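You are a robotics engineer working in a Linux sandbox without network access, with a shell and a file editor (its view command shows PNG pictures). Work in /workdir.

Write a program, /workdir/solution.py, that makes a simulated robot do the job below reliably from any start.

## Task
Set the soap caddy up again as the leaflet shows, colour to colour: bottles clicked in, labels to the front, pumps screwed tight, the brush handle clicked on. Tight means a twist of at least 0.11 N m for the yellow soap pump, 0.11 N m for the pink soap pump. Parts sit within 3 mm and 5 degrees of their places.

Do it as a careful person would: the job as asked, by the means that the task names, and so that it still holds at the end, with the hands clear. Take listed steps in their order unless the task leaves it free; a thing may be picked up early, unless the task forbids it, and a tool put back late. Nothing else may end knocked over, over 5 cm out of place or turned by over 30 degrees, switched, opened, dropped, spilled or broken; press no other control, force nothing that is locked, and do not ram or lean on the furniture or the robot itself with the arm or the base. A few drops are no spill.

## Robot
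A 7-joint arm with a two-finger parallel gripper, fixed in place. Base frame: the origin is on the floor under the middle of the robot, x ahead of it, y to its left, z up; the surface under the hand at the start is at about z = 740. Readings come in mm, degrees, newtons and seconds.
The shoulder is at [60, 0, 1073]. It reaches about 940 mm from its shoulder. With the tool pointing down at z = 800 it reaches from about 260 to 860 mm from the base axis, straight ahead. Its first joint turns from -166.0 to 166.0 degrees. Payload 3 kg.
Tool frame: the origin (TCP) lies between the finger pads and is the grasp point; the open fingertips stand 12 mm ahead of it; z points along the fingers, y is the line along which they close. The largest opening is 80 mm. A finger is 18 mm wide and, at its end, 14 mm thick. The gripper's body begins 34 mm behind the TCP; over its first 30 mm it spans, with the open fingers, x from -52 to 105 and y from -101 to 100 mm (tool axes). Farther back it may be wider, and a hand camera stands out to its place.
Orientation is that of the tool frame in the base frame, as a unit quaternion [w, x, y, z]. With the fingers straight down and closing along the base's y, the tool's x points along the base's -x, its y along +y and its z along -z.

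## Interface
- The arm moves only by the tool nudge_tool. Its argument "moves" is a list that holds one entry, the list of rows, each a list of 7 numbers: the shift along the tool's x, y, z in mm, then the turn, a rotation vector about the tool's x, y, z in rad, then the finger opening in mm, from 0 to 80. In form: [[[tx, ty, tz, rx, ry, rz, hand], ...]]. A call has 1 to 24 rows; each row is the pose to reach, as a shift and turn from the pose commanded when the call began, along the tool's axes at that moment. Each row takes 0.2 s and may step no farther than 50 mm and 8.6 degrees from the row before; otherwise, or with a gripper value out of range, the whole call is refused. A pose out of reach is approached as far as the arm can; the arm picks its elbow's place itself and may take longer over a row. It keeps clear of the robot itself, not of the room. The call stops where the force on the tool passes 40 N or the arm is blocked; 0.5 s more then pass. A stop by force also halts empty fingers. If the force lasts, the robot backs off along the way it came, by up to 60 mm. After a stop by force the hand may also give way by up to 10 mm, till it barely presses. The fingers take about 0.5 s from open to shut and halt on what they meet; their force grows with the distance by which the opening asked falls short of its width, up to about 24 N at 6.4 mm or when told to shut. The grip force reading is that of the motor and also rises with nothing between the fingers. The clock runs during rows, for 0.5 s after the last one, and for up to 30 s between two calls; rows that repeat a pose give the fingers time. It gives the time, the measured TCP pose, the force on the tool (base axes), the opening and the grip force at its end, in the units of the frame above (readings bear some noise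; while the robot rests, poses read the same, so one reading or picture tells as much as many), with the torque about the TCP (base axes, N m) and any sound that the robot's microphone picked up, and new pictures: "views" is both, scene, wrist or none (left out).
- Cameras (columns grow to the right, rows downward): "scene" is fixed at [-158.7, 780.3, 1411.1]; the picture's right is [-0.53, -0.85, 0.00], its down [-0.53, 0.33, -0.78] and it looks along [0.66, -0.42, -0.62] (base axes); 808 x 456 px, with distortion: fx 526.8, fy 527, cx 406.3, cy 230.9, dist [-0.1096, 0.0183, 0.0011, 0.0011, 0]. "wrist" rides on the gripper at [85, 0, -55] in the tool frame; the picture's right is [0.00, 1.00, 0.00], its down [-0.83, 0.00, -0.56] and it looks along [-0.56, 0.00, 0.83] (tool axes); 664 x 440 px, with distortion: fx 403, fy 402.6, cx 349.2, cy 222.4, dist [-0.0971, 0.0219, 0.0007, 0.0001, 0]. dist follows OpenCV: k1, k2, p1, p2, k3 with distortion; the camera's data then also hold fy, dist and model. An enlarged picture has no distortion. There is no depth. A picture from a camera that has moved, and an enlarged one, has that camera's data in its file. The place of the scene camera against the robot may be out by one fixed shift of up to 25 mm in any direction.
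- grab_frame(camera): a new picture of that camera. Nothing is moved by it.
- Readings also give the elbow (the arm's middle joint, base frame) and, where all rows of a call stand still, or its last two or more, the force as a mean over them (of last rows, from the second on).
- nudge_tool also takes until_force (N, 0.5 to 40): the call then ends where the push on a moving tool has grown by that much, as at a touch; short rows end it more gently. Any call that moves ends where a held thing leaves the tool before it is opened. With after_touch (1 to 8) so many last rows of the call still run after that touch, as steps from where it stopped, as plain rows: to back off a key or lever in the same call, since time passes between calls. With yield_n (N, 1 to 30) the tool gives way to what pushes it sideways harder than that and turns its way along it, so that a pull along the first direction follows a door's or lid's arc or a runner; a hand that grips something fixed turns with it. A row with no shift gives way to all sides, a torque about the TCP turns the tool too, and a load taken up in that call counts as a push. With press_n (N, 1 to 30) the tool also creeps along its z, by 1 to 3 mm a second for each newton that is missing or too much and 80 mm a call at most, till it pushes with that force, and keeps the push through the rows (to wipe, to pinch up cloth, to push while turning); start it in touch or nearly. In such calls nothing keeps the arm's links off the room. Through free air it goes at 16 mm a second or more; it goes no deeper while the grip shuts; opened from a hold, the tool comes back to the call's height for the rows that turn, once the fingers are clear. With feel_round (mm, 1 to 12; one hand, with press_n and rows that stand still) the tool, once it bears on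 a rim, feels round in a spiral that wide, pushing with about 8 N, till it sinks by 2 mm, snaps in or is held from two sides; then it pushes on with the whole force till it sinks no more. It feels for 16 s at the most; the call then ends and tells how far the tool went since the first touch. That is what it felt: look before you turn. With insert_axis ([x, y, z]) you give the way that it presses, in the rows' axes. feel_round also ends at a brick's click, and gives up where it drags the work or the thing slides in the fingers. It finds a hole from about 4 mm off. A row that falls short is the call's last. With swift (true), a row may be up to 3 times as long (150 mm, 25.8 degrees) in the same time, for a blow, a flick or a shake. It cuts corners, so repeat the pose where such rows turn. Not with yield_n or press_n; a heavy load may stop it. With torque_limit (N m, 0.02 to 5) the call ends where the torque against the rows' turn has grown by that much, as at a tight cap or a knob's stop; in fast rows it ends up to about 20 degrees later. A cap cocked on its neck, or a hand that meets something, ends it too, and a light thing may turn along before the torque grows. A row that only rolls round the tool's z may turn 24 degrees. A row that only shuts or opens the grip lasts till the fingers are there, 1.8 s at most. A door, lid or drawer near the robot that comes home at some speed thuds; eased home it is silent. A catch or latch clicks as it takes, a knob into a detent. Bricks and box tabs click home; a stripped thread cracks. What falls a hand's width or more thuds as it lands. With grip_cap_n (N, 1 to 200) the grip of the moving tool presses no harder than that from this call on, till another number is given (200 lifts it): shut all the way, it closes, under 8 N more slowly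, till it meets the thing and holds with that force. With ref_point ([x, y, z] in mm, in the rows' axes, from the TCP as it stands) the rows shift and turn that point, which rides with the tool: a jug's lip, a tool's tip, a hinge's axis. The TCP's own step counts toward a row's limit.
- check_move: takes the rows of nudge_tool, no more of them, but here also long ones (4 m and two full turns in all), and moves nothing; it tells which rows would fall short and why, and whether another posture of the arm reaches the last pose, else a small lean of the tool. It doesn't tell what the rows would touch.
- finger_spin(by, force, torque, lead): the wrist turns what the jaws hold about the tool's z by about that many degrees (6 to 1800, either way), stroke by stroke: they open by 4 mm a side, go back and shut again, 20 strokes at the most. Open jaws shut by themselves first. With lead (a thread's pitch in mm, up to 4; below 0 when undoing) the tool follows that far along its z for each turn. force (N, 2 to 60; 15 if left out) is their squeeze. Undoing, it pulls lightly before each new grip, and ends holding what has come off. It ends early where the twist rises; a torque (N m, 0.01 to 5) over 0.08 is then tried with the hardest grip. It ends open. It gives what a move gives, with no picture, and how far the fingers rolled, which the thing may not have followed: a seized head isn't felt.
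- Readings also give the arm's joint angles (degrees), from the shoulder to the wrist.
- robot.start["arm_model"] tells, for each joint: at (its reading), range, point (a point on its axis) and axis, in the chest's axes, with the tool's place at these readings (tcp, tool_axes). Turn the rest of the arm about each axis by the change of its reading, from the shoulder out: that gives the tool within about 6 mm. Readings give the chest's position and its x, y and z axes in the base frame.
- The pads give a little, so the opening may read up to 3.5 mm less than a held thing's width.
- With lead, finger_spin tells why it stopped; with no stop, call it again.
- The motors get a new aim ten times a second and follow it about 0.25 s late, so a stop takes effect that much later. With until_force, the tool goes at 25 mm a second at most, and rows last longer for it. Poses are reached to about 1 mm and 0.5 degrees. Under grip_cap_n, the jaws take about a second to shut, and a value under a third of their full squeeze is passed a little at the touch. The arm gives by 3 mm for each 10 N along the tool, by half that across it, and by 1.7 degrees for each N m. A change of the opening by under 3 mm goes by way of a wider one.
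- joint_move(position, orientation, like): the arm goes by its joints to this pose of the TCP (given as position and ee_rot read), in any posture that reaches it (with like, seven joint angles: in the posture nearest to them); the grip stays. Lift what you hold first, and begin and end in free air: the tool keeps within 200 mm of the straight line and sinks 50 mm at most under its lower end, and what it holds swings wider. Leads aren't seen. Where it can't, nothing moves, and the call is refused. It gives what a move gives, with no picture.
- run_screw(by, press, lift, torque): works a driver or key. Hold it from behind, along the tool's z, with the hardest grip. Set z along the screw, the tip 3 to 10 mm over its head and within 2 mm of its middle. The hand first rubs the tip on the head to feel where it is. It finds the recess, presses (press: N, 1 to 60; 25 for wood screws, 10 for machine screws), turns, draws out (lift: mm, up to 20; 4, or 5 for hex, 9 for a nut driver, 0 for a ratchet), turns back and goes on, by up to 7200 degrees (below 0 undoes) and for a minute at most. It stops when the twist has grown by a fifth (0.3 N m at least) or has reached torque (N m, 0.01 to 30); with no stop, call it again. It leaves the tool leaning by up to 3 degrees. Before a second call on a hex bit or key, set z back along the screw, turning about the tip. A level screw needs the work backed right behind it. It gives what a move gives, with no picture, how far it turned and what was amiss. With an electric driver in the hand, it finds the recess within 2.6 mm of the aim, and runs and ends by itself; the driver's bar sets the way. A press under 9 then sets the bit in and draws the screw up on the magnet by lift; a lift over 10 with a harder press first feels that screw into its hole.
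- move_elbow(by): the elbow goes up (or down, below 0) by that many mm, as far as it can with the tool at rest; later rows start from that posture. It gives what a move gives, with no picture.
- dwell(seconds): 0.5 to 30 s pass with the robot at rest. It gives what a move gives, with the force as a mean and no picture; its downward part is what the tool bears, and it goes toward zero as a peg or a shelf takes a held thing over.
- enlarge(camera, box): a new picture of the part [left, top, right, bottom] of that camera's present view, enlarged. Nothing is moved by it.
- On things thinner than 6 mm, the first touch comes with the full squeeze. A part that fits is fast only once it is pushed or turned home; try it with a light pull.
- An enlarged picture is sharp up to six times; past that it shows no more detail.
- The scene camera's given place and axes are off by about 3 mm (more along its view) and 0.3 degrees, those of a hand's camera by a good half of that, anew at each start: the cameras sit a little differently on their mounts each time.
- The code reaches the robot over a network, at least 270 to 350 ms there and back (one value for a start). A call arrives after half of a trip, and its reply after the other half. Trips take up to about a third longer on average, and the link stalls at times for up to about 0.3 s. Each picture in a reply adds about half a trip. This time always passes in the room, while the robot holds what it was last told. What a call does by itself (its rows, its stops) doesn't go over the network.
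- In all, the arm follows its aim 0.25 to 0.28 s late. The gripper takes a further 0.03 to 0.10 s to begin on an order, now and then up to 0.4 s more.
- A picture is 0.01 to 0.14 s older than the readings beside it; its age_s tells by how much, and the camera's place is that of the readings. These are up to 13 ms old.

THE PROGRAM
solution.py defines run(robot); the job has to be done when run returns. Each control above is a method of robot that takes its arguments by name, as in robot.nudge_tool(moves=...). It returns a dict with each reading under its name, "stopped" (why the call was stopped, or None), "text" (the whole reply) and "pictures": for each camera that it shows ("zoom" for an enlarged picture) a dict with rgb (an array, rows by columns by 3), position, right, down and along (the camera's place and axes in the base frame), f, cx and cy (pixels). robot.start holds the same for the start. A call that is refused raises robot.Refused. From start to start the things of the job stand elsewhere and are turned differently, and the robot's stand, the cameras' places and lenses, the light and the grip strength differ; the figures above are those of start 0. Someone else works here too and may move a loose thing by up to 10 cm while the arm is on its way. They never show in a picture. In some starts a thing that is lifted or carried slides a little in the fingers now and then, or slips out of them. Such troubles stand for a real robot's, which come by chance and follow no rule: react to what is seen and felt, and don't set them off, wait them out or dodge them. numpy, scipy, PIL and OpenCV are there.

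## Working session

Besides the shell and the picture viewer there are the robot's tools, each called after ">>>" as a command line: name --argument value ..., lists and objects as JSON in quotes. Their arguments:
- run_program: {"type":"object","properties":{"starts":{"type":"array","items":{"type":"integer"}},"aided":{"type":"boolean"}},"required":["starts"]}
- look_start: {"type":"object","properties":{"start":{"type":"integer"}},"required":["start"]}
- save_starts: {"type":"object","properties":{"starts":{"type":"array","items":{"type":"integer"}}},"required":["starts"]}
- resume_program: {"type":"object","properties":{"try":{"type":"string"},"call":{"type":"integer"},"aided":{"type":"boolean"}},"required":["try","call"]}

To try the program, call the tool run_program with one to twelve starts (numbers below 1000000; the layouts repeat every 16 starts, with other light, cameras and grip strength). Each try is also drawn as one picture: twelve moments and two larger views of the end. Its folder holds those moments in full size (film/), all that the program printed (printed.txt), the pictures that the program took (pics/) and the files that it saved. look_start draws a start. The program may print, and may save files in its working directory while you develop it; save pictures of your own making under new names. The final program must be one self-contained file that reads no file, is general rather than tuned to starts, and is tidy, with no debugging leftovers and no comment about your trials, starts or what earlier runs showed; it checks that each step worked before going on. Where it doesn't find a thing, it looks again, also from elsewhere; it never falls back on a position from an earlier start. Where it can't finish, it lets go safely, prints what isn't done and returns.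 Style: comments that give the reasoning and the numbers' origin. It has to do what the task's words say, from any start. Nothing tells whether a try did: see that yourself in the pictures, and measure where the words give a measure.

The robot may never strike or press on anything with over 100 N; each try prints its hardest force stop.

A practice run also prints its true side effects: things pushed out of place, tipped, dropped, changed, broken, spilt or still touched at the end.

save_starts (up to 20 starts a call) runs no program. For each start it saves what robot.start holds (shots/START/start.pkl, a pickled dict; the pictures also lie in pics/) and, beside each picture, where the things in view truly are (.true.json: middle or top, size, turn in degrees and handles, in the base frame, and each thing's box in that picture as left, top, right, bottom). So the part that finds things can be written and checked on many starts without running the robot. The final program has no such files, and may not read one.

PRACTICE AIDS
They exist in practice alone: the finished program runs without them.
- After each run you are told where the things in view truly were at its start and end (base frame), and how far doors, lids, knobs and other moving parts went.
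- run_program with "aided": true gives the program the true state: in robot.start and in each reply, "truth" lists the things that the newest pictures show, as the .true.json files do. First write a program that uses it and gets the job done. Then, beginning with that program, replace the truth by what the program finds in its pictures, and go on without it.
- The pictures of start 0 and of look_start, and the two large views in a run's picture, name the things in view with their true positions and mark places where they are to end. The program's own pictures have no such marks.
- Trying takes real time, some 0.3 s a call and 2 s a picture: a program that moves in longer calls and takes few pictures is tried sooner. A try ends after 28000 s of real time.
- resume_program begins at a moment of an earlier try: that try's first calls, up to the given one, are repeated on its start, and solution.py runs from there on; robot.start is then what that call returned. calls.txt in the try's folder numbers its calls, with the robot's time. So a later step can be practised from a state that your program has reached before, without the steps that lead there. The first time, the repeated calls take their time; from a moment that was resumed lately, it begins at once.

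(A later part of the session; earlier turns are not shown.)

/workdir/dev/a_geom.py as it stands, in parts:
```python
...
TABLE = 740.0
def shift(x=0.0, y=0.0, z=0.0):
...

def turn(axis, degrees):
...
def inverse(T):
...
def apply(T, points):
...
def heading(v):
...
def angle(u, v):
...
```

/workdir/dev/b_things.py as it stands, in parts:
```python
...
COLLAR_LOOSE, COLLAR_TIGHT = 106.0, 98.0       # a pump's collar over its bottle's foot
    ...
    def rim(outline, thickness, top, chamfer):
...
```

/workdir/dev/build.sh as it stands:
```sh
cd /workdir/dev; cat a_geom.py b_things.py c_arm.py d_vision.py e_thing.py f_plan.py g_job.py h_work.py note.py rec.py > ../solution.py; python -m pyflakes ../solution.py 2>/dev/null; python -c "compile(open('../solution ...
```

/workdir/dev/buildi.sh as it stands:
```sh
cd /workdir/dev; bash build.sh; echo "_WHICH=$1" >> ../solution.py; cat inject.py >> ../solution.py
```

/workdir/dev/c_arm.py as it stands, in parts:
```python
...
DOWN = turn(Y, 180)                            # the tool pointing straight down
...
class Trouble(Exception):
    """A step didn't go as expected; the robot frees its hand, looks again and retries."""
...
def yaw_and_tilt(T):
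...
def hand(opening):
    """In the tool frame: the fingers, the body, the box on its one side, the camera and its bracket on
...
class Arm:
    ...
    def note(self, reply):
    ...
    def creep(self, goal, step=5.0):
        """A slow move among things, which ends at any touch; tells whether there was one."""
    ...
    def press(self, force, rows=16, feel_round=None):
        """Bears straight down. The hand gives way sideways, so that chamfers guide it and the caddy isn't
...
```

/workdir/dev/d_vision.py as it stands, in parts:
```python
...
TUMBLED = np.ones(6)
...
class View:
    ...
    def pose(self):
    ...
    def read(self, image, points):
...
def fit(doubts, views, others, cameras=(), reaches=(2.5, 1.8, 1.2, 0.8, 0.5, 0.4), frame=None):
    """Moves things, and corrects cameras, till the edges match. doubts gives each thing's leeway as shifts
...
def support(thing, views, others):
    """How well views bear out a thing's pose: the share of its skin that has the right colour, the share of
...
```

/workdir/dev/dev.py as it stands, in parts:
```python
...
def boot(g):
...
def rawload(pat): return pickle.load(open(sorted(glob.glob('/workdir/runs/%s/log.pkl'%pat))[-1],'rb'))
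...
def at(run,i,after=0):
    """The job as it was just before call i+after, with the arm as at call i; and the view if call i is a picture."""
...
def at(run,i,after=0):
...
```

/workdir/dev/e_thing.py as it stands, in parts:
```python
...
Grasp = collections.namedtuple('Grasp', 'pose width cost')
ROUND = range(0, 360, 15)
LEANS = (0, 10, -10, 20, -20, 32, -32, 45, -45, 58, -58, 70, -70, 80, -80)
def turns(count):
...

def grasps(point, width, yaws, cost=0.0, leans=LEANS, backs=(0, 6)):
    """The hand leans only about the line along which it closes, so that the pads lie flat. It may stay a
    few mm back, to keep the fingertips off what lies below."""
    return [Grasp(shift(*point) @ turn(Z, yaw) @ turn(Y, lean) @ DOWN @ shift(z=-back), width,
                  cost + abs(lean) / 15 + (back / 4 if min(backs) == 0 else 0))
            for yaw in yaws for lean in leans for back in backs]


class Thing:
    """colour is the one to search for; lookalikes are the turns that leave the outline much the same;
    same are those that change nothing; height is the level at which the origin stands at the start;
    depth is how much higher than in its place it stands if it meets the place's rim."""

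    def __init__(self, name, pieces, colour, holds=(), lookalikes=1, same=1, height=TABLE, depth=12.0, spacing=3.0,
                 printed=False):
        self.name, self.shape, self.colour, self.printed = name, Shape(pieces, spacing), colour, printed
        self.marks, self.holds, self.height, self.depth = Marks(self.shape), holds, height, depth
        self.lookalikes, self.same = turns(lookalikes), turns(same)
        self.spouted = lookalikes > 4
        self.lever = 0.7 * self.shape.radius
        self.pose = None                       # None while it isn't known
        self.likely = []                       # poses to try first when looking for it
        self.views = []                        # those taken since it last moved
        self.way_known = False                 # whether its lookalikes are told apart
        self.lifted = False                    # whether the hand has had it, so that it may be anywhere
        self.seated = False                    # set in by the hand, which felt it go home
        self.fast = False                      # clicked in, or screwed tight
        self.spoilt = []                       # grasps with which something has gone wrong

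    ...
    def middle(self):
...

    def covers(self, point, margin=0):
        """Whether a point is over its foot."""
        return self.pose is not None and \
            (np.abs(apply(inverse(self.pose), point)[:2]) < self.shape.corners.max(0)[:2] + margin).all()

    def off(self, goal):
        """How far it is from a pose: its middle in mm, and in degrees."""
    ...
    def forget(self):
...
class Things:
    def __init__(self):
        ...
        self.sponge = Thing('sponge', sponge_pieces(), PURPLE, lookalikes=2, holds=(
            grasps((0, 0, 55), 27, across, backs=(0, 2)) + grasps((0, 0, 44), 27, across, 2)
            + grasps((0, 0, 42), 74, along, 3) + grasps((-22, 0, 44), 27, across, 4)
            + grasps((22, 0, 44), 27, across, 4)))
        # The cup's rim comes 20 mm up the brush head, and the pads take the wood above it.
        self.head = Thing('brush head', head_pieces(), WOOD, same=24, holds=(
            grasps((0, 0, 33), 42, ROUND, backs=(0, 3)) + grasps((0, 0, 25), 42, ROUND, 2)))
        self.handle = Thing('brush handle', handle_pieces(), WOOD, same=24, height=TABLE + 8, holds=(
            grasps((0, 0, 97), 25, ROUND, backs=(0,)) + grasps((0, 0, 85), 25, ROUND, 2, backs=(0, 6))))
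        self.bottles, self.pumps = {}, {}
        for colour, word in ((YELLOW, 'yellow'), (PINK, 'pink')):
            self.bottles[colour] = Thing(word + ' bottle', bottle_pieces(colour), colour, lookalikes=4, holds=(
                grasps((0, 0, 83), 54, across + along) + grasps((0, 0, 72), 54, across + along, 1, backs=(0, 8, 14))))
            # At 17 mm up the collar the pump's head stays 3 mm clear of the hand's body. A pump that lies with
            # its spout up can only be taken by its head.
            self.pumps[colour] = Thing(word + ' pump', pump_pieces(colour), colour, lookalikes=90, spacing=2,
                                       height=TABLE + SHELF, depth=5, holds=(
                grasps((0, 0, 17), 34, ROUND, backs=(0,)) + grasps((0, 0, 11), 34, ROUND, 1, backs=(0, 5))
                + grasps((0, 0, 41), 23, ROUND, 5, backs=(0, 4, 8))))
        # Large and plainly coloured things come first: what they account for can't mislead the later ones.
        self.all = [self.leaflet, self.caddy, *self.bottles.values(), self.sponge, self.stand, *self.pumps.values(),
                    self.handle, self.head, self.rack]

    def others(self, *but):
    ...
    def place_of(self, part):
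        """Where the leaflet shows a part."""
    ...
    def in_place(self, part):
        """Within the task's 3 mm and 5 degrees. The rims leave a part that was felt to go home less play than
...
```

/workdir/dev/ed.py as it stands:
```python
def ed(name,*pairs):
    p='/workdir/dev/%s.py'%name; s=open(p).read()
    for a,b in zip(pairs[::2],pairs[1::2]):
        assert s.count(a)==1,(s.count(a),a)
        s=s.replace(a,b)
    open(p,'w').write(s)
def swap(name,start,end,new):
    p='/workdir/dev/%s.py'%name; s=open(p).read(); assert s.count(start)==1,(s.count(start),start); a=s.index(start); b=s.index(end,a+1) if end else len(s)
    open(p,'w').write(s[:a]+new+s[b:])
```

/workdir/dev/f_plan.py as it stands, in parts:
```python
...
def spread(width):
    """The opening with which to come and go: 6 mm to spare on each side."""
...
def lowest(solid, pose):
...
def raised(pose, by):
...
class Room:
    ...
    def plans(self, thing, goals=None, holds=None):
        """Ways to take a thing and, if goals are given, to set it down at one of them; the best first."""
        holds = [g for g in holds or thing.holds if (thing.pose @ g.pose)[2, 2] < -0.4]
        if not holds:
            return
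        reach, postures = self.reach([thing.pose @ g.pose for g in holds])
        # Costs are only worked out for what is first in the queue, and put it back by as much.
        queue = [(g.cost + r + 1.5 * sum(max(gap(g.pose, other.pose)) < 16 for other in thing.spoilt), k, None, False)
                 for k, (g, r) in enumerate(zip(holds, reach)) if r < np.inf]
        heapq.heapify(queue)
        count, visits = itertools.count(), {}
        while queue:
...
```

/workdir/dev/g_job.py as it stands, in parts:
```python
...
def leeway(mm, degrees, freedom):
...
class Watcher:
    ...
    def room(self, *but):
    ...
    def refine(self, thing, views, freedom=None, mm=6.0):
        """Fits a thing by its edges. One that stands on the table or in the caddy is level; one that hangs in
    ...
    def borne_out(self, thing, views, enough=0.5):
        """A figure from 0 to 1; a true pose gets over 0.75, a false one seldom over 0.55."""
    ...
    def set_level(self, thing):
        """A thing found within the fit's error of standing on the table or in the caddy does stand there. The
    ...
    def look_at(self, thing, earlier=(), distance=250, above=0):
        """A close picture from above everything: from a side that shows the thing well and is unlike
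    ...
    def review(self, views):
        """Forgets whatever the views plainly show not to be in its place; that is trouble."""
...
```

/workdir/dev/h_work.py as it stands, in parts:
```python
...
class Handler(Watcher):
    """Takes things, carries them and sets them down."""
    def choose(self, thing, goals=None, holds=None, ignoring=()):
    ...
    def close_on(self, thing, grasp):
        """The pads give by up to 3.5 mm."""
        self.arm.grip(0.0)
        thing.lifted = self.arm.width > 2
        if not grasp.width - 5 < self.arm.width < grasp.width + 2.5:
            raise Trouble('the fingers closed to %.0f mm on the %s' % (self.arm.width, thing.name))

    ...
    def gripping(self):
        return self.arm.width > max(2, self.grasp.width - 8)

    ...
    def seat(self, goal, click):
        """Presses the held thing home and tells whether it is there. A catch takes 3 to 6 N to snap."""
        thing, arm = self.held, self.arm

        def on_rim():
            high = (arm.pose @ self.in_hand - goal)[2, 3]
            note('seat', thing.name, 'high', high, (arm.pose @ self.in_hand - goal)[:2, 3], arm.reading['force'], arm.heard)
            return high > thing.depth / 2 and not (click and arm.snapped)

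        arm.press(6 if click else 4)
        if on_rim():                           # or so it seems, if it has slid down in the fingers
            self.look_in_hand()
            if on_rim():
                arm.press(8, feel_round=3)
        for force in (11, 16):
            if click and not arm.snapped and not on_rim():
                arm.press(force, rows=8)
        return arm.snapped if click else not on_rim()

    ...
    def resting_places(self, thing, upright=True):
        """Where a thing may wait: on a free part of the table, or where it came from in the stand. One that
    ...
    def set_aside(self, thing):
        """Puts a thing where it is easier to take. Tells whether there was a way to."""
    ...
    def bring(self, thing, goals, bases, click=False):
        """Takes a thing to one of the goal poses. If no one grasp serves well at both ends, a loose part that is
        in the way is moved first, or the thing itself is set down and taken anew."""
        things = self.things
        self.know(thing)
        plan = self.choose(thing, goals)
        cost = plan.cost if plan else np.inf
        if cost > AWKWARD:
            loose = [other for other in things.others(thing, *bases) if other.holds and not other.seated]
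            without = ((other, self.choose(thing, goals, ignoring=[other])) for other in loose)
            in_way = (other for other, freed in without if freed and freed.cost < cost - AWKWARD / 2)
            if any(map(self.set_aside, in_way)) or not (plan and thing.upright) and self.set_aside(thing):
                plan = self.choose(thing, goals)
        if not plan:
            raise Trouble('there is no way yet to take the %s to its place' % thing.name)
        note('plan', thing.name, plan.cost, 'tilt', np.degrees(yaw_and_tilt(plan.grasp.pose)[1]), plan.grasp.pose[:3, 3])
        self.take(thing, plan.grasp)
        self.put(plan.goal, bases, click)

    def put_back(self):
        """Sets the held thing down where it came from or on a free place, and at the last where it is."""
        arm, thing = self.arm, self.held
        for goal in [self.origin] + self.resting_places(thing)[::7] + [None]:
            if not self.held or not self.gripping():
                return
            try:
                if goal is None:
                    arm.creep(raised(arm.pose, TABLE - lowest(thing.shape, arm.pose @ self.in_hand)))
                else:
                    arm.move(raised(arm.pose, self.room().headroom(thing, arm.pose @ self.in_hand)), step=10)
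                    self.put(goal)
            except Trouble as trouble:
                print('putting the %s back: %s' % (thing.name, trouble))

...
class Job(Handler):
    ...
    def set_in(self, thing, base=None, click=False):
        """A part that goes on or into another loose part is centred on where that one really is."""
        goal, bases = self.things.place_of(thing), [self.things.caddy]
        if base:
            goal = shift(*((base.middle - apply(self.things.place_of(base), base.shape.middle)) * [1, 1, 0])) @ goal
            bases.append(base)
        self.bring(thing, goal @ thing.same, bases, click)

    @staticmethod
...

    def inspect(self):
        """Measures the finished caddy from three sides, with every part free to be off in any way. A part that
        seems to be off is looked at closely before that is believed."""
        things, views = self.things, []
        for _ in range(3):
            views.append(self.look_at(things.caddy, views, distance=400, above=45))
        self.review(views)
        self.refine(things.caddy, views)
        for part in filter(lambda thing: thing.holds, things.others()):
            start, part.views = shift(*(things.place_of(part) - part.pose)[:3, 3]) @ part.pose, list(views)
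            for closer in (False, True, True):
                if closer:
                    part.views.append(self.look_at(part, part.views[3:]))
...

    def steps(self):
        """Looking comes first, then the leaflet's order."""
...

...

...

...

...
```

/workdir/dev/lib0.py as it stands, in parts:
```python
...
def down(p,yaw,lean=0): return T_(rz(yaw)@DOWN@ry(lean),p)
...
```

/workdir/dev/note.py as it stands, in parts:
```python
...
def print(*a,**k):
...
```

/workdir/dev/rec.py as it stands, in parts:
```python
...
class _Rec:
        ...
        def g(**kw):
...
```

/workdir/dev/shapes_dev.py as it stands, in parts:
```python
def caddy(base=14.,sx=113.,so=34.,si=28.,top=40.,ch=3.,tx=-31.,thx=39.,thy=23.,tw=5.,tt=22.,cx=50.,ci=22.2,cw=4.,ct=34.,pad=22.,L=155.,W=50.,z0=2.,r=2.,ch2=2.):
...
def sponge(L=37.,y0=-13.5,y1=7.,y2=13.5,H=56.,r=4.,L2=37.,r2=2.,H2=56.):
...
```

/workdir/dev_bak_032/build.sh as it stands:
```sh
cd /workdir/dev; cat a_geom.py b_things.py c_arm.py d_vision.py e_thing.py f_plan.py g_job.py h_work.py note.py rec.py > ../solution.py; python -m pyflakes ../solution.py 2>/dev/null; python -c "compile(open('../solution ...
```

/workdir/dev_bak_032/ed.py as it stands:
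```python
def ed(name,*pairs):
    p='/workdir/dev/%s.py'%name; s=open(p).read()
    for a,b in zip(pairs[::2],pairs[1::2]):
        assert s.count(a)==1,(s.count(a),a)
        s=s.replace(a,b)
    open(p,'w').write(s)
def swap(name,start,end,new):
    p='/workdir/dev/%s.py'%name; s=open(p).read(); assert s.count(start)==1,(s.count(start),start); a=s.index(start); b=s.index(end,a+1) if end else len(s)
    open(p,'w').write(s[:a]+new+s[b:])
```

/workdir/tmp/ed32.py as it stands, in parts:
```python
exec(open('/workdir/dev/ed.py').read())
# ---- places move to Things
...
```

```bash
cd /workdir; cat dev/dev.py; cat tmp/t29.py; cat tmp/t28.py; cat tmp/t10.py
```

```text
import glob,pickle,time,json,sys,os
def src(*names): return ''.join(open('/workdir/dev/%s.py'%n).read() for n in names)
def unpack(rep):
    rep=dict(rep)
    if rep.get('pictures'): rep['pictures']={k:dict(p,rgb=cv2.imdecode(np.frombuffer(p['rgb'],np.uint8),1)) for k,p in rep['pictures'].items()}
    return rep
def load(pat): return [(n,k,unpack(r)) for n,k,r in pickle.load(open(sorted(glob.glob('/workdir/runs/%s/log.pkl'%pat))[-1],'rb'))]
PAL=[(170,170,170),(30,100,190),(140,210,220),(0,230,255),(180,105,255),(200,0,130),(60,0,50),(140,80,30),(0,0,0)]
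def rgb(v): return (np.exp(v.light)-20).clip(0,255).astype('uint8')[...,::-1].copy()
def draw(v,things,scale=1,reach=0.8):
    im=cv2.resize(rgb(v),None,fx=scale,fy=scale)
    for t in things:
        e=Edges(t,v,[o for o in things if o is not t],reach)
        for (a,b),s,o,px in zip((v.project(e.points)+.5)*scale-.5,e.strength,e.off,e.pixel):
            cv2.circle(im,(int(round(a*8)),int(round(b*8))),6,(0,255,0) if s>0.1 and abs(o)<max(.8,px) else (0,0,255),-1,cv2.LINE_AA,3)
    return im
def tile(ims,cols,name,maxw=2000):
    h=max(i.shape[0] for i in ims); w=max(i.shape[1] for i in ims)
    ims=[np.pad(i,((0,h-i.shape[0]),(0,w-i.shape[1]),(0,0))) for i in ims]
    while len(ims)%cols: ims.append(np.zeros_like(ims[0]))
    m=np.vstack([np.hstack(ims[r:r+cols]) for r in range(0,len(ims),cols)])
    if m.shape[1]>maxw: m=cv2.resize(m,None,fx=maxw/m.shape[1],fy=maxw/m.shape[1],interpolation=cv2.INTER_AREA)
    cv2.imwrite('/workdir/tmp/'+name,m)
NAMES={'soap caddy':'caddy','sponge rack':'rack','scouring sponge':'sponge','dish soap bottle':'yellow bottle','hand soap bottle':'pink bottle','yellow soap pump':'yellow pump','pink soap pump':'pink pump'}
def truths(log):
    out={}
    for n,k,r in log:
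        for t in r.get('truth') or []: out[NAMES.get(t['name'],t['name'])]=t
    return out
def err(t,tr):
    if t.pose is None: return 'NONE'
    if t.name not in tr: return '(no truth) %s %.0f'%(t.middle.round(),heading(t.pose[:3,0]))
    q=tr[t.name]; m=t.middle
    if 'pump' in t.name: m=apply(t.pose,[0,-10,-11])
    dy=wrap((heading(t.pose[:3,0])-q['yaw'])*len(t.same))/len(t.same) if len(t.same)<9 else 0
    return 'd %s yaw %.1f tilt %.0f/%d'%((m-q['centre']).round(1),dy,angle(t.pose[:3,2],Z),q['tilt'])
ALL=('a_geom','b_things','c_arm','d_vision','e_thing','f_plan','g_job','h_work','note')
def boot(g):
    for n in ALL: exec(compile(src(n),'/workdir/dev/%s.py'%n,'exec'),g)
    g['_ECHO']=True; np.set_printoptions(precision=2, suppress=True, linewidth=170)
class Stub:
    class Refused(Exception): pass
    def __init__(s,start): s.start=start
def rawload(pat): return pickle.load(open(sorted(glob.glob('/workdir/runs/%s/log.pkl'%pat))[-1],'rb'))
def show(log,a,b,thing=None):
    for i in range(a,b+1):
        n,k,r=log[i][:3]; s='%d %s'%(i,n[:5])
        if n=='nudge_tool':
            m=np.array(k['moves'][0]); s+=' %dx%s g%.0f %s'%(len(m),np.r_[m[-1,:3],np.degrees(m[-1,3:6])].round(1).tolist(),m[-1,6],{a[:6]:b for a,b in k.items() if a!='moves'} or '')
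        if 'position' in r and n!='grab_frame':
            T=reading_pose(r); s+=' t%.1f p%s y%.1f f%s tq%.2f w%.1f'%(r['t'],r['position'],yaw_and_tilt(T)[0],r.get('mean force',r['force']),r['wrist_torque'][2],r['grip_width'])
        if r.get('stopped'): s+=' STOP '+r['stopped'][:70]
        s+=''.join(' H:'+h for h in re.findall(r'heard: ([^\n;]*)',r.get('text','')))
        if n=='grab_frame':
            s+=' '+k['camera']
            for t in r.get('truth') or []:
                if thing and NAMES.get(t['name'],t['name'])==thing: s+=' true %s yaw %s tilt %s inhand %s'%(t['centre'],t['yaw'],t['tilt'],apply(inverse(reading_pose(r)),t['centre']).round(1) if 'position' in r else '')
        _print(s.replace(', ',','))
def tt(log,a,b,*names):
    for i in range(a,min(b+1,len(log))):
        r=log[i][2]; q=[(NAMES.get(t['name'],t['name']),t['centre'],t['yaw'],t['tilt']) for t in r.get('truth') or [] if NAMES.get(t['name'],t['name']) in names]
        if q: _print(i,log[i][1].get('camera',''),str(q).replace('.0','').replace(', ',','))
_CACHE={}
def at(run,i,after=0):
    """The job as it was just before call i+after, with the arm as at call i; and the view if call i is a picture."""
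    if run not in _CACHE:
        _CACHE.clear(); log=rawload(run); J=Job(Stub(unpack(log[0][2]))); vs=[]
        for n,k,r in log[:26]:
            if 'position' in r: J.arm.note(r)
            if n=='grab_frame' and len(vs)<5: vs.append(J.view(unpack(r)['pictures']['wrist'],'wrist'))
        J.table=TableTop(vs); _CACHE[run]=log,pickle.load(open('/workdir/runs/%s/states.pkl'%run,'rb')),J
    log,states,J=_CACHE[run]; s=states[i+after]; by={t.name:t for t in J.things.all}
    for n,(p,w,f) in s['things'].items(): by[n].pose,by[n].way_known,by[n].fast,by[n].views=p,w,f,[]
    for k,c in s['cams'].items(): J.cameras[k].correction=c
    J.held=by.get(s['held']); J.in_hand=s['in_hand']; J.grasp=s['grasp'] and Grasp(*s['grasp']); J.sought=by.get(s['sought']); J.by=by; J.log=log
    J.arm.note(next(r for n,k,r in log[i::-1] if 'position' in r)); J.arm.aim=J.arm.pose
    if J.held: J.held.pose=J.arm.pose@J.in_hand
    J.tr=truths(log[max(0,i-60):i+1])
    n,k,r=log[i]
    return J,(J.view(unpack(r)['pictures'][k['camera']],k['camera']) if n=='grab_frame' else None)
def zoom(v,point,things=(),mm=70,px=330):
    c=v.project(point); h=mm*v.f/np.linalg.norm(v.pose[:3,3]-point); s=px/2/h; M=np.array([[s,0,px/2-c[0]*s],[0,s,px/2-c[1]*s]])
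    im=cv2.warpAffine(rgb(v),M,(px,px),flags=cv2.INTER_CUBIC)
    for t in things:
        e=Edges(t,v,[o for o in things if o is not t],0.8)
        for p,st,o,pix in zip(v.project(e.points),e.strength,e.off,e.pixel): cv2.circle(im,tuple((M@np.r_[p,1]).round().astype(int).tolist()),1,(0,255,0) if st>0.1 and abs(o)<max(.8,pix) else (0,0,255),-1)
    return im
def classes(v): return np.array(PAL,np.uint8)[v.colours]
_at=at
def at(run,i,after=0):
    J,v=_at(run,i,after)
    if int(run[:3])<=33 and J.things.leaflet.pose is not None: J.things.leaflet.pose=J.things.leaflet.pose@shift(y=95)
    return J,v
# Monte Carlo: which grasp families reach a pump / handle that lies near the carrying path
__name__='x'; exec(open('/workdir/tmp/t10.py').read())
rng=np.random.default_rng(1)
def scene(s,which):
    J=setup(s); T=J.things
    for th in (T.rack,T.sponge,T.head,*T.bottles.values()): th.pose=T.place_of(th)
    y,p=T.pumps.values()
    if T.stand.pose is None: T.stand.pose=shift(*p.pose[:2,3],TABLE)@turn(Z,heading(p.pose[:3,0]))
    t={'y':y,'p':p,'h':T.handle}[which]
    if which!='y': y.pose=T.place_of(y)
    if which=='h': p.pose=T.place_of(p)
    return J,t,t.pose[:3,3].copy(),T.place_of(t)[:3,3]
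def lay(J,t,a,b):
    room=J.room(t)
    while True:
        c=a+rng.uniform(0,1)*(b-a)+rng.normal(size=3)*45
        R=turn(Z,rng.uniform(0,360))@turn(Y,90+(rng.choice([0,10]) if t.spouted else -1.5))@turn(Z,rng.choice([15,165]))
        P=shift(*c[:2],0)@R@shift(*-t.shape.middle); P=raised(P,TABLE+0.6-lowest(t.shape,P))
        if room.clearance(t.shape,[P])>0.3: t.pose=P; return room
def family(t,waists,skews,rolls,leans=(0,15,-15,30,-30,45,-45,60,-60)):
    level=heading(np.cross(Z,t.pose[2,:3]))-90
    for z,w in waists:
        for sk in skews:
            for lean in leans:
                for yaw in [level+r+f for r in rolls for f in (0,180)]:
                    for back in (8,4,0):
                        g=shift(0,0,z)@turn(Z,yaw)@turn(Y,90+lean)@DOWN@shift(z=-back)
                        if (t.pose@g)[2,2]>-0.4:
                            g=shift(0,0,z)@turn(Z,yaw)@turn(Y,-90-lean)@DOWN@shift(z=-back)
                        yield g,inverse(t.pose)@about(apply(t.pose,[0,0,z]),turn(Z,sk))@t.pose@g,w,w+(18*np.tan(np.radians(abs(sk)))+w*(1/np.cos(np.radians(sk))-1))
def ok(room,t,fam):
    for g0,g,w,span in fam:
        tool=t.pose@g
        if lowest(hand(round(spread(span))),tool)<TABLE+2: continue
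        if room.clearance(hand(round(spread(span))),[tool])<2: continue
        if hand(w+7).distance(apply(inverse(g0),t.shape.cloud)).min()<2.5 or hand(round(spread(span))).distance(apply(inverse(g),t.shape.cloud)).min()<2.5: continue
        G=Grasp(g,round(span),0)
        if room.visit(tool,G,way_out(t,G),2.0)<np.inf and room.reach([tool])[0][0]<np.inf: return True
    return False
which=sys.argv[1]; res=[]; ims=[]
for s in map(int,sys.argv[2:]):
    J,t,a,b=scene(s,which)
    for k in range(6):
        room=lay(J,t,a,b)
        if which=='h': A=[(97,25),(80,24)]; B=[(60,23),(40,22),(20,21),(8,19),(108,25)]; C=[(97,25),(60,23),(20,21)]
        else: A=[(9,34),(41,23)]; B=[(-20,6),(-42,6),(-64,6)]; C=B
        r=[ok(room,t,family(t,A,[0],[0]))]
        r.append(r[-1] or ok(room,t,family(t,A,[0],[12,-12,24,-24])))
        r.append(r[-1] or ok(room,t,family(t,B,[0],[0])))
        r.append(r[-1] or ok(room,t,family(t,B,[0],[12,-12,24,-24])))
        r.append(r[-1] or ok(room,t,family(t,C,[25,-25,45,-45],[0])))
        r.append(r[-1] or ok(room,t,family(t,C,[60,-60],[0])))
        res.append(r)
        if not r[-1]:
            im=np.full((330,330,3),255,np.uint8)
            for th in J.things.others():
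                p=apply(th.pose,th.shape.cloud); p=p[np.argsort(p[:,2])]; uv=((p-t.middle)[:,:2]*[1,-1]*0.8+165).astype(int)
                for (u,v),z in zip(uv,p[:,2]): cv2.circle(im,(int(u),int(v)),1,(0,0,255) if th is t else (int(max(0,220-(z-740)*1.6)),)*3,-1)
            ims.append(im)
_print(which,len(res),np.mean(res,0))

tile(ims,5,'b_%s.png'%which)
exec(open('/workdir/dev/dev.py').read()); boot(globals())
for run in sys.argv[1:]:
    log=rawload(run); notes=open('/workdir/runs/%s/notes.txt'%run).read().split('\n')
    i=[int(re.match(r'\[(\d+)',n)[1]) for n in notes if 'no way yet' in n][0]
    J,v=at(run,i,after=1); t=J.by['pink pump']; room=J.room(t)
    holds=[g for g in t.holds if (t.pose@g.pose)[2,2]<-0.4]
    reach,post=room.reach([t.pose@g.pose for g in holds]); a=[g for g,r in zip(holds,reach) if r<np.inf]
    b=[g for g in a if hand(g.width+7).distance(apply(inverse(g.pose),t.shape.cloud)).min()>=2.5]
    b0=[g for g in a if hand(g.width+4).distance(apply(inverse(g.pose),t.shape.cloud)).min()>=1]
    tab=[g for g in b if lowest(hand(spread(g.width)),t.pose@g.pose)>TABLE+2]
    c=[g for g in b if room.visit(t.pose@g.pose,g,way_out(t,g),2.0)<np.inf]
    _print(run,len(holds),'reach',len(a),'self',len(b),len(b0),'table',len(tab),'visit',len(c),[(g.pose[:3,3].round().tolist(),round(np.degrees(np.linalg.norm(yaw_and_tilt(g.pose)[1])))) for g in c[:5]])
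    for up in (True,False):
        goals=J.resting_places(t,up); p=J.choose(t,goals) if goals else None
        _print('   ',up,len(goals),p and p.cost)
exec(open('/workdir/dev/dev.py').read()); boot(globals())
def setup(s):
    start=pickle.load(open('/workdir/shots/%d/start.pkl'%s,'rb')); J=Job(Stub(start)); tr={}
    for c in ('scene','wrist'):
        for t in json.load(open('/workdir/shots/%d/pics/000_%s.true.json'%(s,c)))['things']: tr[NAMES.get(t['name'],t['name'])]=t
    if s<8: tr.update(truths(load('024_start%d'%(96+s))))
    for th in J.things.all[1:]:
        if th.name in tr and tr[th.name]['tilt']<10:
            q=tr[th.name]; R=turn(Z,q['yaw']); m=np.array([0,-10,-11]) if 'pump' in th.name else th.shape.middle
            th.pose=shift(*(q['centre']-apply(R,m)))@R
            if 'pump' not in th.name: th.pose[2,3]=th.height
        elif s==7 and 'yellow pump' in th.name: th.pose=pickle.load(open('/workdir/tmp/P7.pkl','rb'))
        else: print('  missing',th.name)
    J.table=TableTop([J.first_view])
    if not J.search(J.things.leaflet,[J.first_view]): print('  no leaflet')
    return J
if __name__=='__main__':
  for s in map(int,sys.argv[1:]):
    print('layout',s); J=setup(s); T=J.things; out=[]
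    def go(th,goals,holds=None):
        if th.pose is None: return
        t=time.time(); p=J.choose(th,goals,holds)
        if not p: out.append('%s NONE(%.0fs)'%(th.name,time.time()-t))
        else:
            out.append('%s %.1f/%.0f°%s'%(th.name[:8],p.cost,np.degrees(np.linalg.norm(yaw_and_tilt(p.grasp.pose)[1])),'(%.0fs)'%(time.time()-t) if time.time()-t>2 else ''))
            if goals is not None:
                J.held=th; room=J.room(); a=raised(th.pose,room.headroom(th,th.pose))@p.grasp.pose; b=raised(p.goal,room.headroom(th,p.goal))@p.grasp.pose
                q=J.kinematics.solve([a])[0][0]; r=next(room.routes(a,q,b,[(hand(p.grasp.width),np.eye(4)),(th.shape,inverse(p.grasp.pose))],TABLE+15),None); J.held=None
                if r is None: out.append('NOROUTE')
        if goals is not None: th.pose=p.goal if p else goals[0]
    for th in (T.rack,T.sponge,T.head,*T.bottles.values()): go(th,J.things.place_of(th)@th.same)
    for pump,b in zip(T.pumps.values(),T.bottles.values()):
        if pump.pose is not None and not pump.upright and not J.choose(pump,[raised(J.things.place_of(pump),8)@turn(Z,174)]): out.append('ASIDE'); go(pump,J.resting_places(pump))
        go(pump,[raised(J.things.place_of(pump),8)@turn(Z,174)])
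        if pump.pose is None: pump.pose=raised(J.things.place_of(pump),8)@turn(Z,174)
        left=900; bys=[]
        while left>0:
            try: g,by=J.plan_stroke(pump,left)
            except Trouble: bys.append(0); break
            by=min(by,left); left-=by; bys.append(by); pump.pose=raised(pump.pose,-by*THREAD_SINK)@turn(Z,-by)
        out.append(str([int(b) for b in bys])); pump.pose=J.things.place_of(pump)
        holds = [g for z, cost in ((78, 0), (68, 0.5), (84, 1)) for g in grasps((0, 0, z), 54, range(0, 360, 90), cost, leans=(38, -38, 46, -46, 54, -54, 62, -62), backs=(14, 20, 26))]
        go(b,None,holds)
    go(T.handle,J.things.place_of(T.handle)@T.handle.same)
    print('  ','; '.join(out))
```

```bash
cd /workdir; bash dev/build.sh; grep -i -E "slipped|not in the fingers" runs/0{2[5-9],3[0-4]}*/printed.txt | cut -c1-170; ls runs | sed -n '1,400p' | awk -F_ '{print $1}' | uniq -c | tail -12 | tr '\n' ' '
```

```text
runs/025_start0/printed.txt:rack in place: the thing slipped out of the fingers
runs/025_start0/printed.txt:brush handle clicked in place: the thing slipped out of the fingers
runs/032_start4/printed.txt:brush head in place: the thing slipped out of the fingers
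runs/033_start42/printed.txt:brush head in place: the thing slipped out of the fingers
runs/033_start42/printed.txt:pink bottle clicked in place: the thing slipped out of the fingers
runs/034_start49/printed.txt:yellow bottle clicked in place: the thing slipped out of the fingers
runs/034_start52/printed.txt:brush head in place: the thing slipped out of the fingers
runs/034_start52/printed.txt:yellow bottle clicked in place: the thing slipped out of the fingers
      8 024       1 025       1 026       1 027       1 028       2 029       1 030       6 031       4 032      10 033       8 034       5 035 
```

```bash
cd /workdir; export OMP_NUM_THREADS=1 OPENBLAS_NUM_THREADS=1; cat > tmp/e40.py <<'EOF'
exec(open('/workdir/dev/ed.py').read())
ed('e_thing',
'''def grasps(point, width, yaws, cost=0.0, leans=LEANS, backs=(0, 6)):
    """The hand leans only about the line along which it closes, so that the pads lie flat. It may stay a
    few mm back, to keep the fingertips off what lies below."""
    return [Grasp(shift(*point) @ turn(Z, yaw) @ turn(Y, lean) @ DOWN @ shift(z=-back), width,
''','''def grasps(point, width, yaws, cost=0.0, leans=LEANS, backs=(0, 6), plumb=0.0):
    """The hand leans only about the line along which it closes, so that the pads lie flat; plumb is the lean
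    at which it points straight down. It may stay a few mm back, to keep the fingertips off what lies below."""
    return [Grasp(shift(*point) @ turn(Z, yaw) @ turn(Y, plumb + lean) @ DOWN @ shift(z=-back), width,
''',
'''    depth is how much higher than in its place it stands if it meets the place's rim."""

    def __init__(self, name, pieces, colour, holds=(), lookalikes=1, same=1, height=TABLE, depth=12.0, spacing=3.0,
                 printed=False):
''','''    depth is how much higher than in its place it stands if it meets the place's rim; waists are the
    (height, width, cost) of the places at which a long round thing can be taken when it lies."""

    def __init__(self, name, pieces, colour, holds=(), lookalikes=1, same=1, height=TABLE, depth=12.0, spacing=3.0,
                 printed=False, waists=()):
''',
'''        self.lookalikes, self.same = turns(lookalikes), turns(same)
''','''        self.lookalikes, self.same, self.waists = turns(lookalikes), turns(same), waists
''',
'''    def covers(self, point, margin=0):
''','''    def ways_to_hold(self):
        """Across a waist the hand closes along a level line, or nearly, where it has room beside the thing."""
        up, tilt = heading(self.pose[2, :3]), angle(self.pose[:3, 2], Z)
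        return self.holds + [
            grasp for (z, width, cost), side, roll in itertools.product(self.waists, (1, -1), (0, 12, -12, 24, -24))
            for grasp in grasps((0, 0, z), width, [up + 90 - 90 * side + roll], cost + abs(roll) / 12,
                                range(-60, 61, 15), (0, 4, 8), side * tilt) if tilt > 30]

    def covers(self, point, margin=0):
''',
'''            grasps((0, 0, 97), 25, ROUND, backs=(0,)) + grasps((0, 0, 85), 25, ROUND, 2, backs=(0, 6))))
''','''            grasps((0, 0, 97), 25, ROUND, backs=(0,)) + grasps((0, 0, 85), 25, ROUND, 2, backs=(0, 6))),
            waists=((106, 25, 2), (97, 25, 1), (80, 24, 0), (60, 23, 0), (40, 22, 1), (20, 21, 2), (8, 19, 3)))
''',
'''                + grasps((0, 0, 41), 23, ROUND, 5, backs=(0, 4, 8))))
''','''                + grasps((0, 0, 41), 23, ROUND, 5, backs=(0, 4, 8))),
                waists=((9, 34, 0), (41, 23, 3), (-20, 6, 4), (-42, 6, 5), (-62, 6, 6)))
''')
ed('f_plan',
'''        holds = [g for g in holds or thing.holds if (thing.pose @ g.pose)[2, 2] < -0.4]
''','''        holds = [g for g in holds or thing.ways_to_hold() if (thing.pose @ g.pose)[2, 2] < -0.4
                 and lowest(hand(spread(g.width)), thing.pose @ g.pose) > TABLE + 2]
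''')
ed('h_work',
'thing.lifted = self.arm.width > 2','thing.lifted = self.arm.width > 1',
'return self.arm.width > max(2, self.grasp.width - 8)','return self.arm.width > max(1, self.grasp.width - 8)',
'''        arm.press(6 if click else 4)
''','''        if lowest(thing.shape, goal) < TABLE + 1:  # on the bare table there is no rim to miss
            arm.creep(raised(goal, -4) @ inverse(self.in_hand), step=2)
            return True
        arm.press(6 if click else 4)
''',
'''        goal, bases = self.things.place_of(thing), [self.things.caddy]
        if base:
            goal = shift(*((base.middle - apply(self.things.place_of(base), base.shape.middle)) * [1, 1, 0])) @ goal
            bases.append(base)
        self.bring(thing, goal @ thing.same, bases, click)
''','''        things = self.things
        goal, bases = things.place_of(thing), [things.caddy]
        if base:
            goal = shift(*((base.middle - apply(things.place_of(base), base.shape.middle)) * [1, 1, 0])) @ goal
            bases.append(base)
        if thing is things.rack and thing.covers(things.sponge.middle):
            self.set_aside(things.sponge)
        self.bring(thing, goal @ thing.same, bases, click)
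        if not click:                          # with no catch to be heard, only pictures tell that it sits well
            first = self.look_at(thing)
            self.measure(thing, [first, self.look_at(thing, [first])])

    def measure(self, part, views):
        """Measures a part at its place, free to be off in any way. One that seems to be off is looked at from up
        to two more sides before that is believed."""
        things, closer = self.things, []
        start = shift(*(things.place_of(part) - part.pose)[:3, 3]) @ part.pose
        while True:
            part.pose, part.views = start, views + closer
            fit({part: leeway(1.5, 2, TUMBLED)}, part.views, things.others(part))
            note('measure', part.name, part.off(things.place_of(part)), self.borne_out(part, part.views))
            if things.in_place(part) or len(closer) == 2:
                break
            closer.append(self.look_at(part, part.views[-2:]))
        if self.borne_out(part, part.views) < 0.45:
            part.forget()
            raise Trouble('the %s does not show in its place' % part.name)
        if things.in_place(part):
            self.set_level(part)
''')
swap('h_work','    def inspect(self):','    def steps(self):','''    def inspect(self):
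        """Measures the finished caddy from three sides."""
        things, views = self.things, []
        for _ in range(3):
            views.append(self.look_at(things.caddy, views, distance=400, above=45))
        self.review(views)
        self.refine(things.caddy, views)
        for part in filter(lambda thing: thing.holds, things.others()):
            self.measure(part, views)
        self.inspected = True

''')
EOF
python tmp/e40.py; bash dev/build.sh; cat > tmp/t40.py <<'EOF'
exec(open('/workdir/dev/dev.py').read()); boot(globals())
for run in sys.argv[1:]:
    log=rawload(run); notes=open('/workdir/runs/%s/notes.txt'%run).read().split('\n')
    i=[int(re.match(r'\[(\d+)',n)[1]) for n in notes if 'no way yet' in n][0]
    _print('empty widths',sorted({r['grip_width'] for n,k,r in log if r.get('grip_width',9)<3}))
    J,v=at(run,i,after=1); t=J.by['pink pump']; room=J.room(t); b=J.by['pink bottle']
    t0=time.time(); p=J.choose(t,[b.pose@shift(z=COLLAR_LOOSE)@turn(Z,892)]); _print(run,'direct',p and p.cost,'%.0fs'%(time.time()-t0))
    for up in (True,False):
        t0=time.time(); goals=J.resting_places(t,up); p=J.choose(t,goals) if goals else None
        _print('   ',up,len(goals),p and (round(p.cost,1),p.grasp.width,p.grasp.pose[:3,3].round(),np.degrees(yaw_and_tilt(t.pose@p.grasp.pose)[1]).round()),'%.0fs'%(time.time()-t0))
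EOF
python tmp/t40.py 035_start64 035_start66 035_start67 035_start69 035_start76
```

```text
empty widths [0.0]
035_start64 direct None 2s
    True 48 None 2s
    False 24 (np.float64(5.4), 34, array([7., 2., 7.]), array([-0., 15.])) 1s
empty widths [0.0]
035_start66 direct None 12s
    True 48 None 21s
    False 24 (np.float64(2.4), 34, array([0., 0., 9.]), array([0., 0.])) 1s
empty widths [0.0]
035_start67 direct None 3s
    True 48 None 3s
    False 24 (np.float64(11.1), 6, array([  7.,   4., -61.]), array([12., 15.])) 2s
empty widths [0.0]
035_start69 direct None 4s
    True 48 None 6s
    False 24 (np.float64(3.5), 34, array([4., 1., 9.]), array([0., 0.])) 1s
empty widths [0.0, 0.2]
035_start76 direct None 3s
    True 48 None 4s
    False 24 (np.float64(3.6), 34, array([4., 1., 9.]), array([0., 0.])) 2s
```

```bash
cd /workdir; export OMP_NUM_THREADS=1 OPENBLAS_NUM_THREADS=1; grep -n -E "done (rack|sponge|brush head) in|PRINT" runs/035_start69/notes.txt | head -8 | cut -c1-120; cat > tmp/t41.py <<'EOF'
exec(open('/workdir/dev/dev.py').read()); boot(globals())
run='035_start69'; log=rawload(run)
for i in range(60,125):
    n,k,r=log[i]
    if n=='grab_frame' and k['camera']=='wrist':
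        J,v=at(run,i); t=J.things.rack
        if t.pose is None or J.held is t or not J.things.caddy.covers(t.middle): continue
        s=support(t,[v],J.things.others(t))
        q=[(x['centre'],x['yaw'],x['tilt']) for x in r.get('truth') or [] if x['name']=='sponge rack']
        if s[2]<0.3: continue
        t.pose=shift(*(J.things.place_of(t)-t.pose)[:3,3])@t.pose
        fit({t:leeway(1.5,2,TUMBLED)},[v],J.things.others(t))
        _print(i,'dist %.0f'%np.linalg.norm(v.pose[:3,3]-t.middle),np.round(s,2),'off',np.round(t.off(J.things.place_of(t)),1),'q %.2f'%J.borne_out(t,[v]),t.middle.round(1),q)
EOF
python tmp/t41.py
```

```text
14:[68] done rack in place True
18:[85] PRINT sponge in place: LET FALL at 0.90
19:[89] done sponge in place False
31:[126] done sponge in place True
39:[148] done brush head in place True
88:[308] PRINT pink pump on its bottle: LET FALL at 0.80
92:[320] PRINT pink pump on its bottle: there is no way yet to take the pink pump to its place
94:[321] PRINT pink pump on its bottle: there is no way yet to take the pink pump to its place
68 dist 159 [1.   0.79 1.  ] off [0.5 2.2] q 0.88 [407.5 333.3 775.6] [([404.0, 333.0, 781.0], 28.0, 6)]
95 dist 404 [0.95 0.76 0.33] off [1.7 1.4] q 0.50 [407.8 334.4 777.4] [([404.0, 333.0, 781.0], 28.0, 6)]
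```

```bash
cd /workdir; cat >> dev/inject.py <<'EOF'
_ASKEW={n[1:] for n in _WHICH if n[0]=='~'}; _seat=Handler.seat
def _askew(self,goal,click):
    if not (self.held.name in _ASKEW and self.things.caddy.covers(goal[:3,3])): return _seat(self,goal,click)
    _ASKEW.discard(self.held.name); arm=self.arm; a=_rng.uniform(0,2*np.pi); d=_rng.uniform(3,6)
    T=shift(d*np.cos(a),d*np.sin(a)); arm.creep(T@arm.aim); arm.creep(T@goal@inverse(self.in_hand),step=2); print('ASKEW',self.held.name,round(d,1)); return True
Handler.seat=_askew
EOF
bash dev/buildi.sh "['~rack','~brush head','yellow pump','brush handle']"
```

```text
(no output)
```

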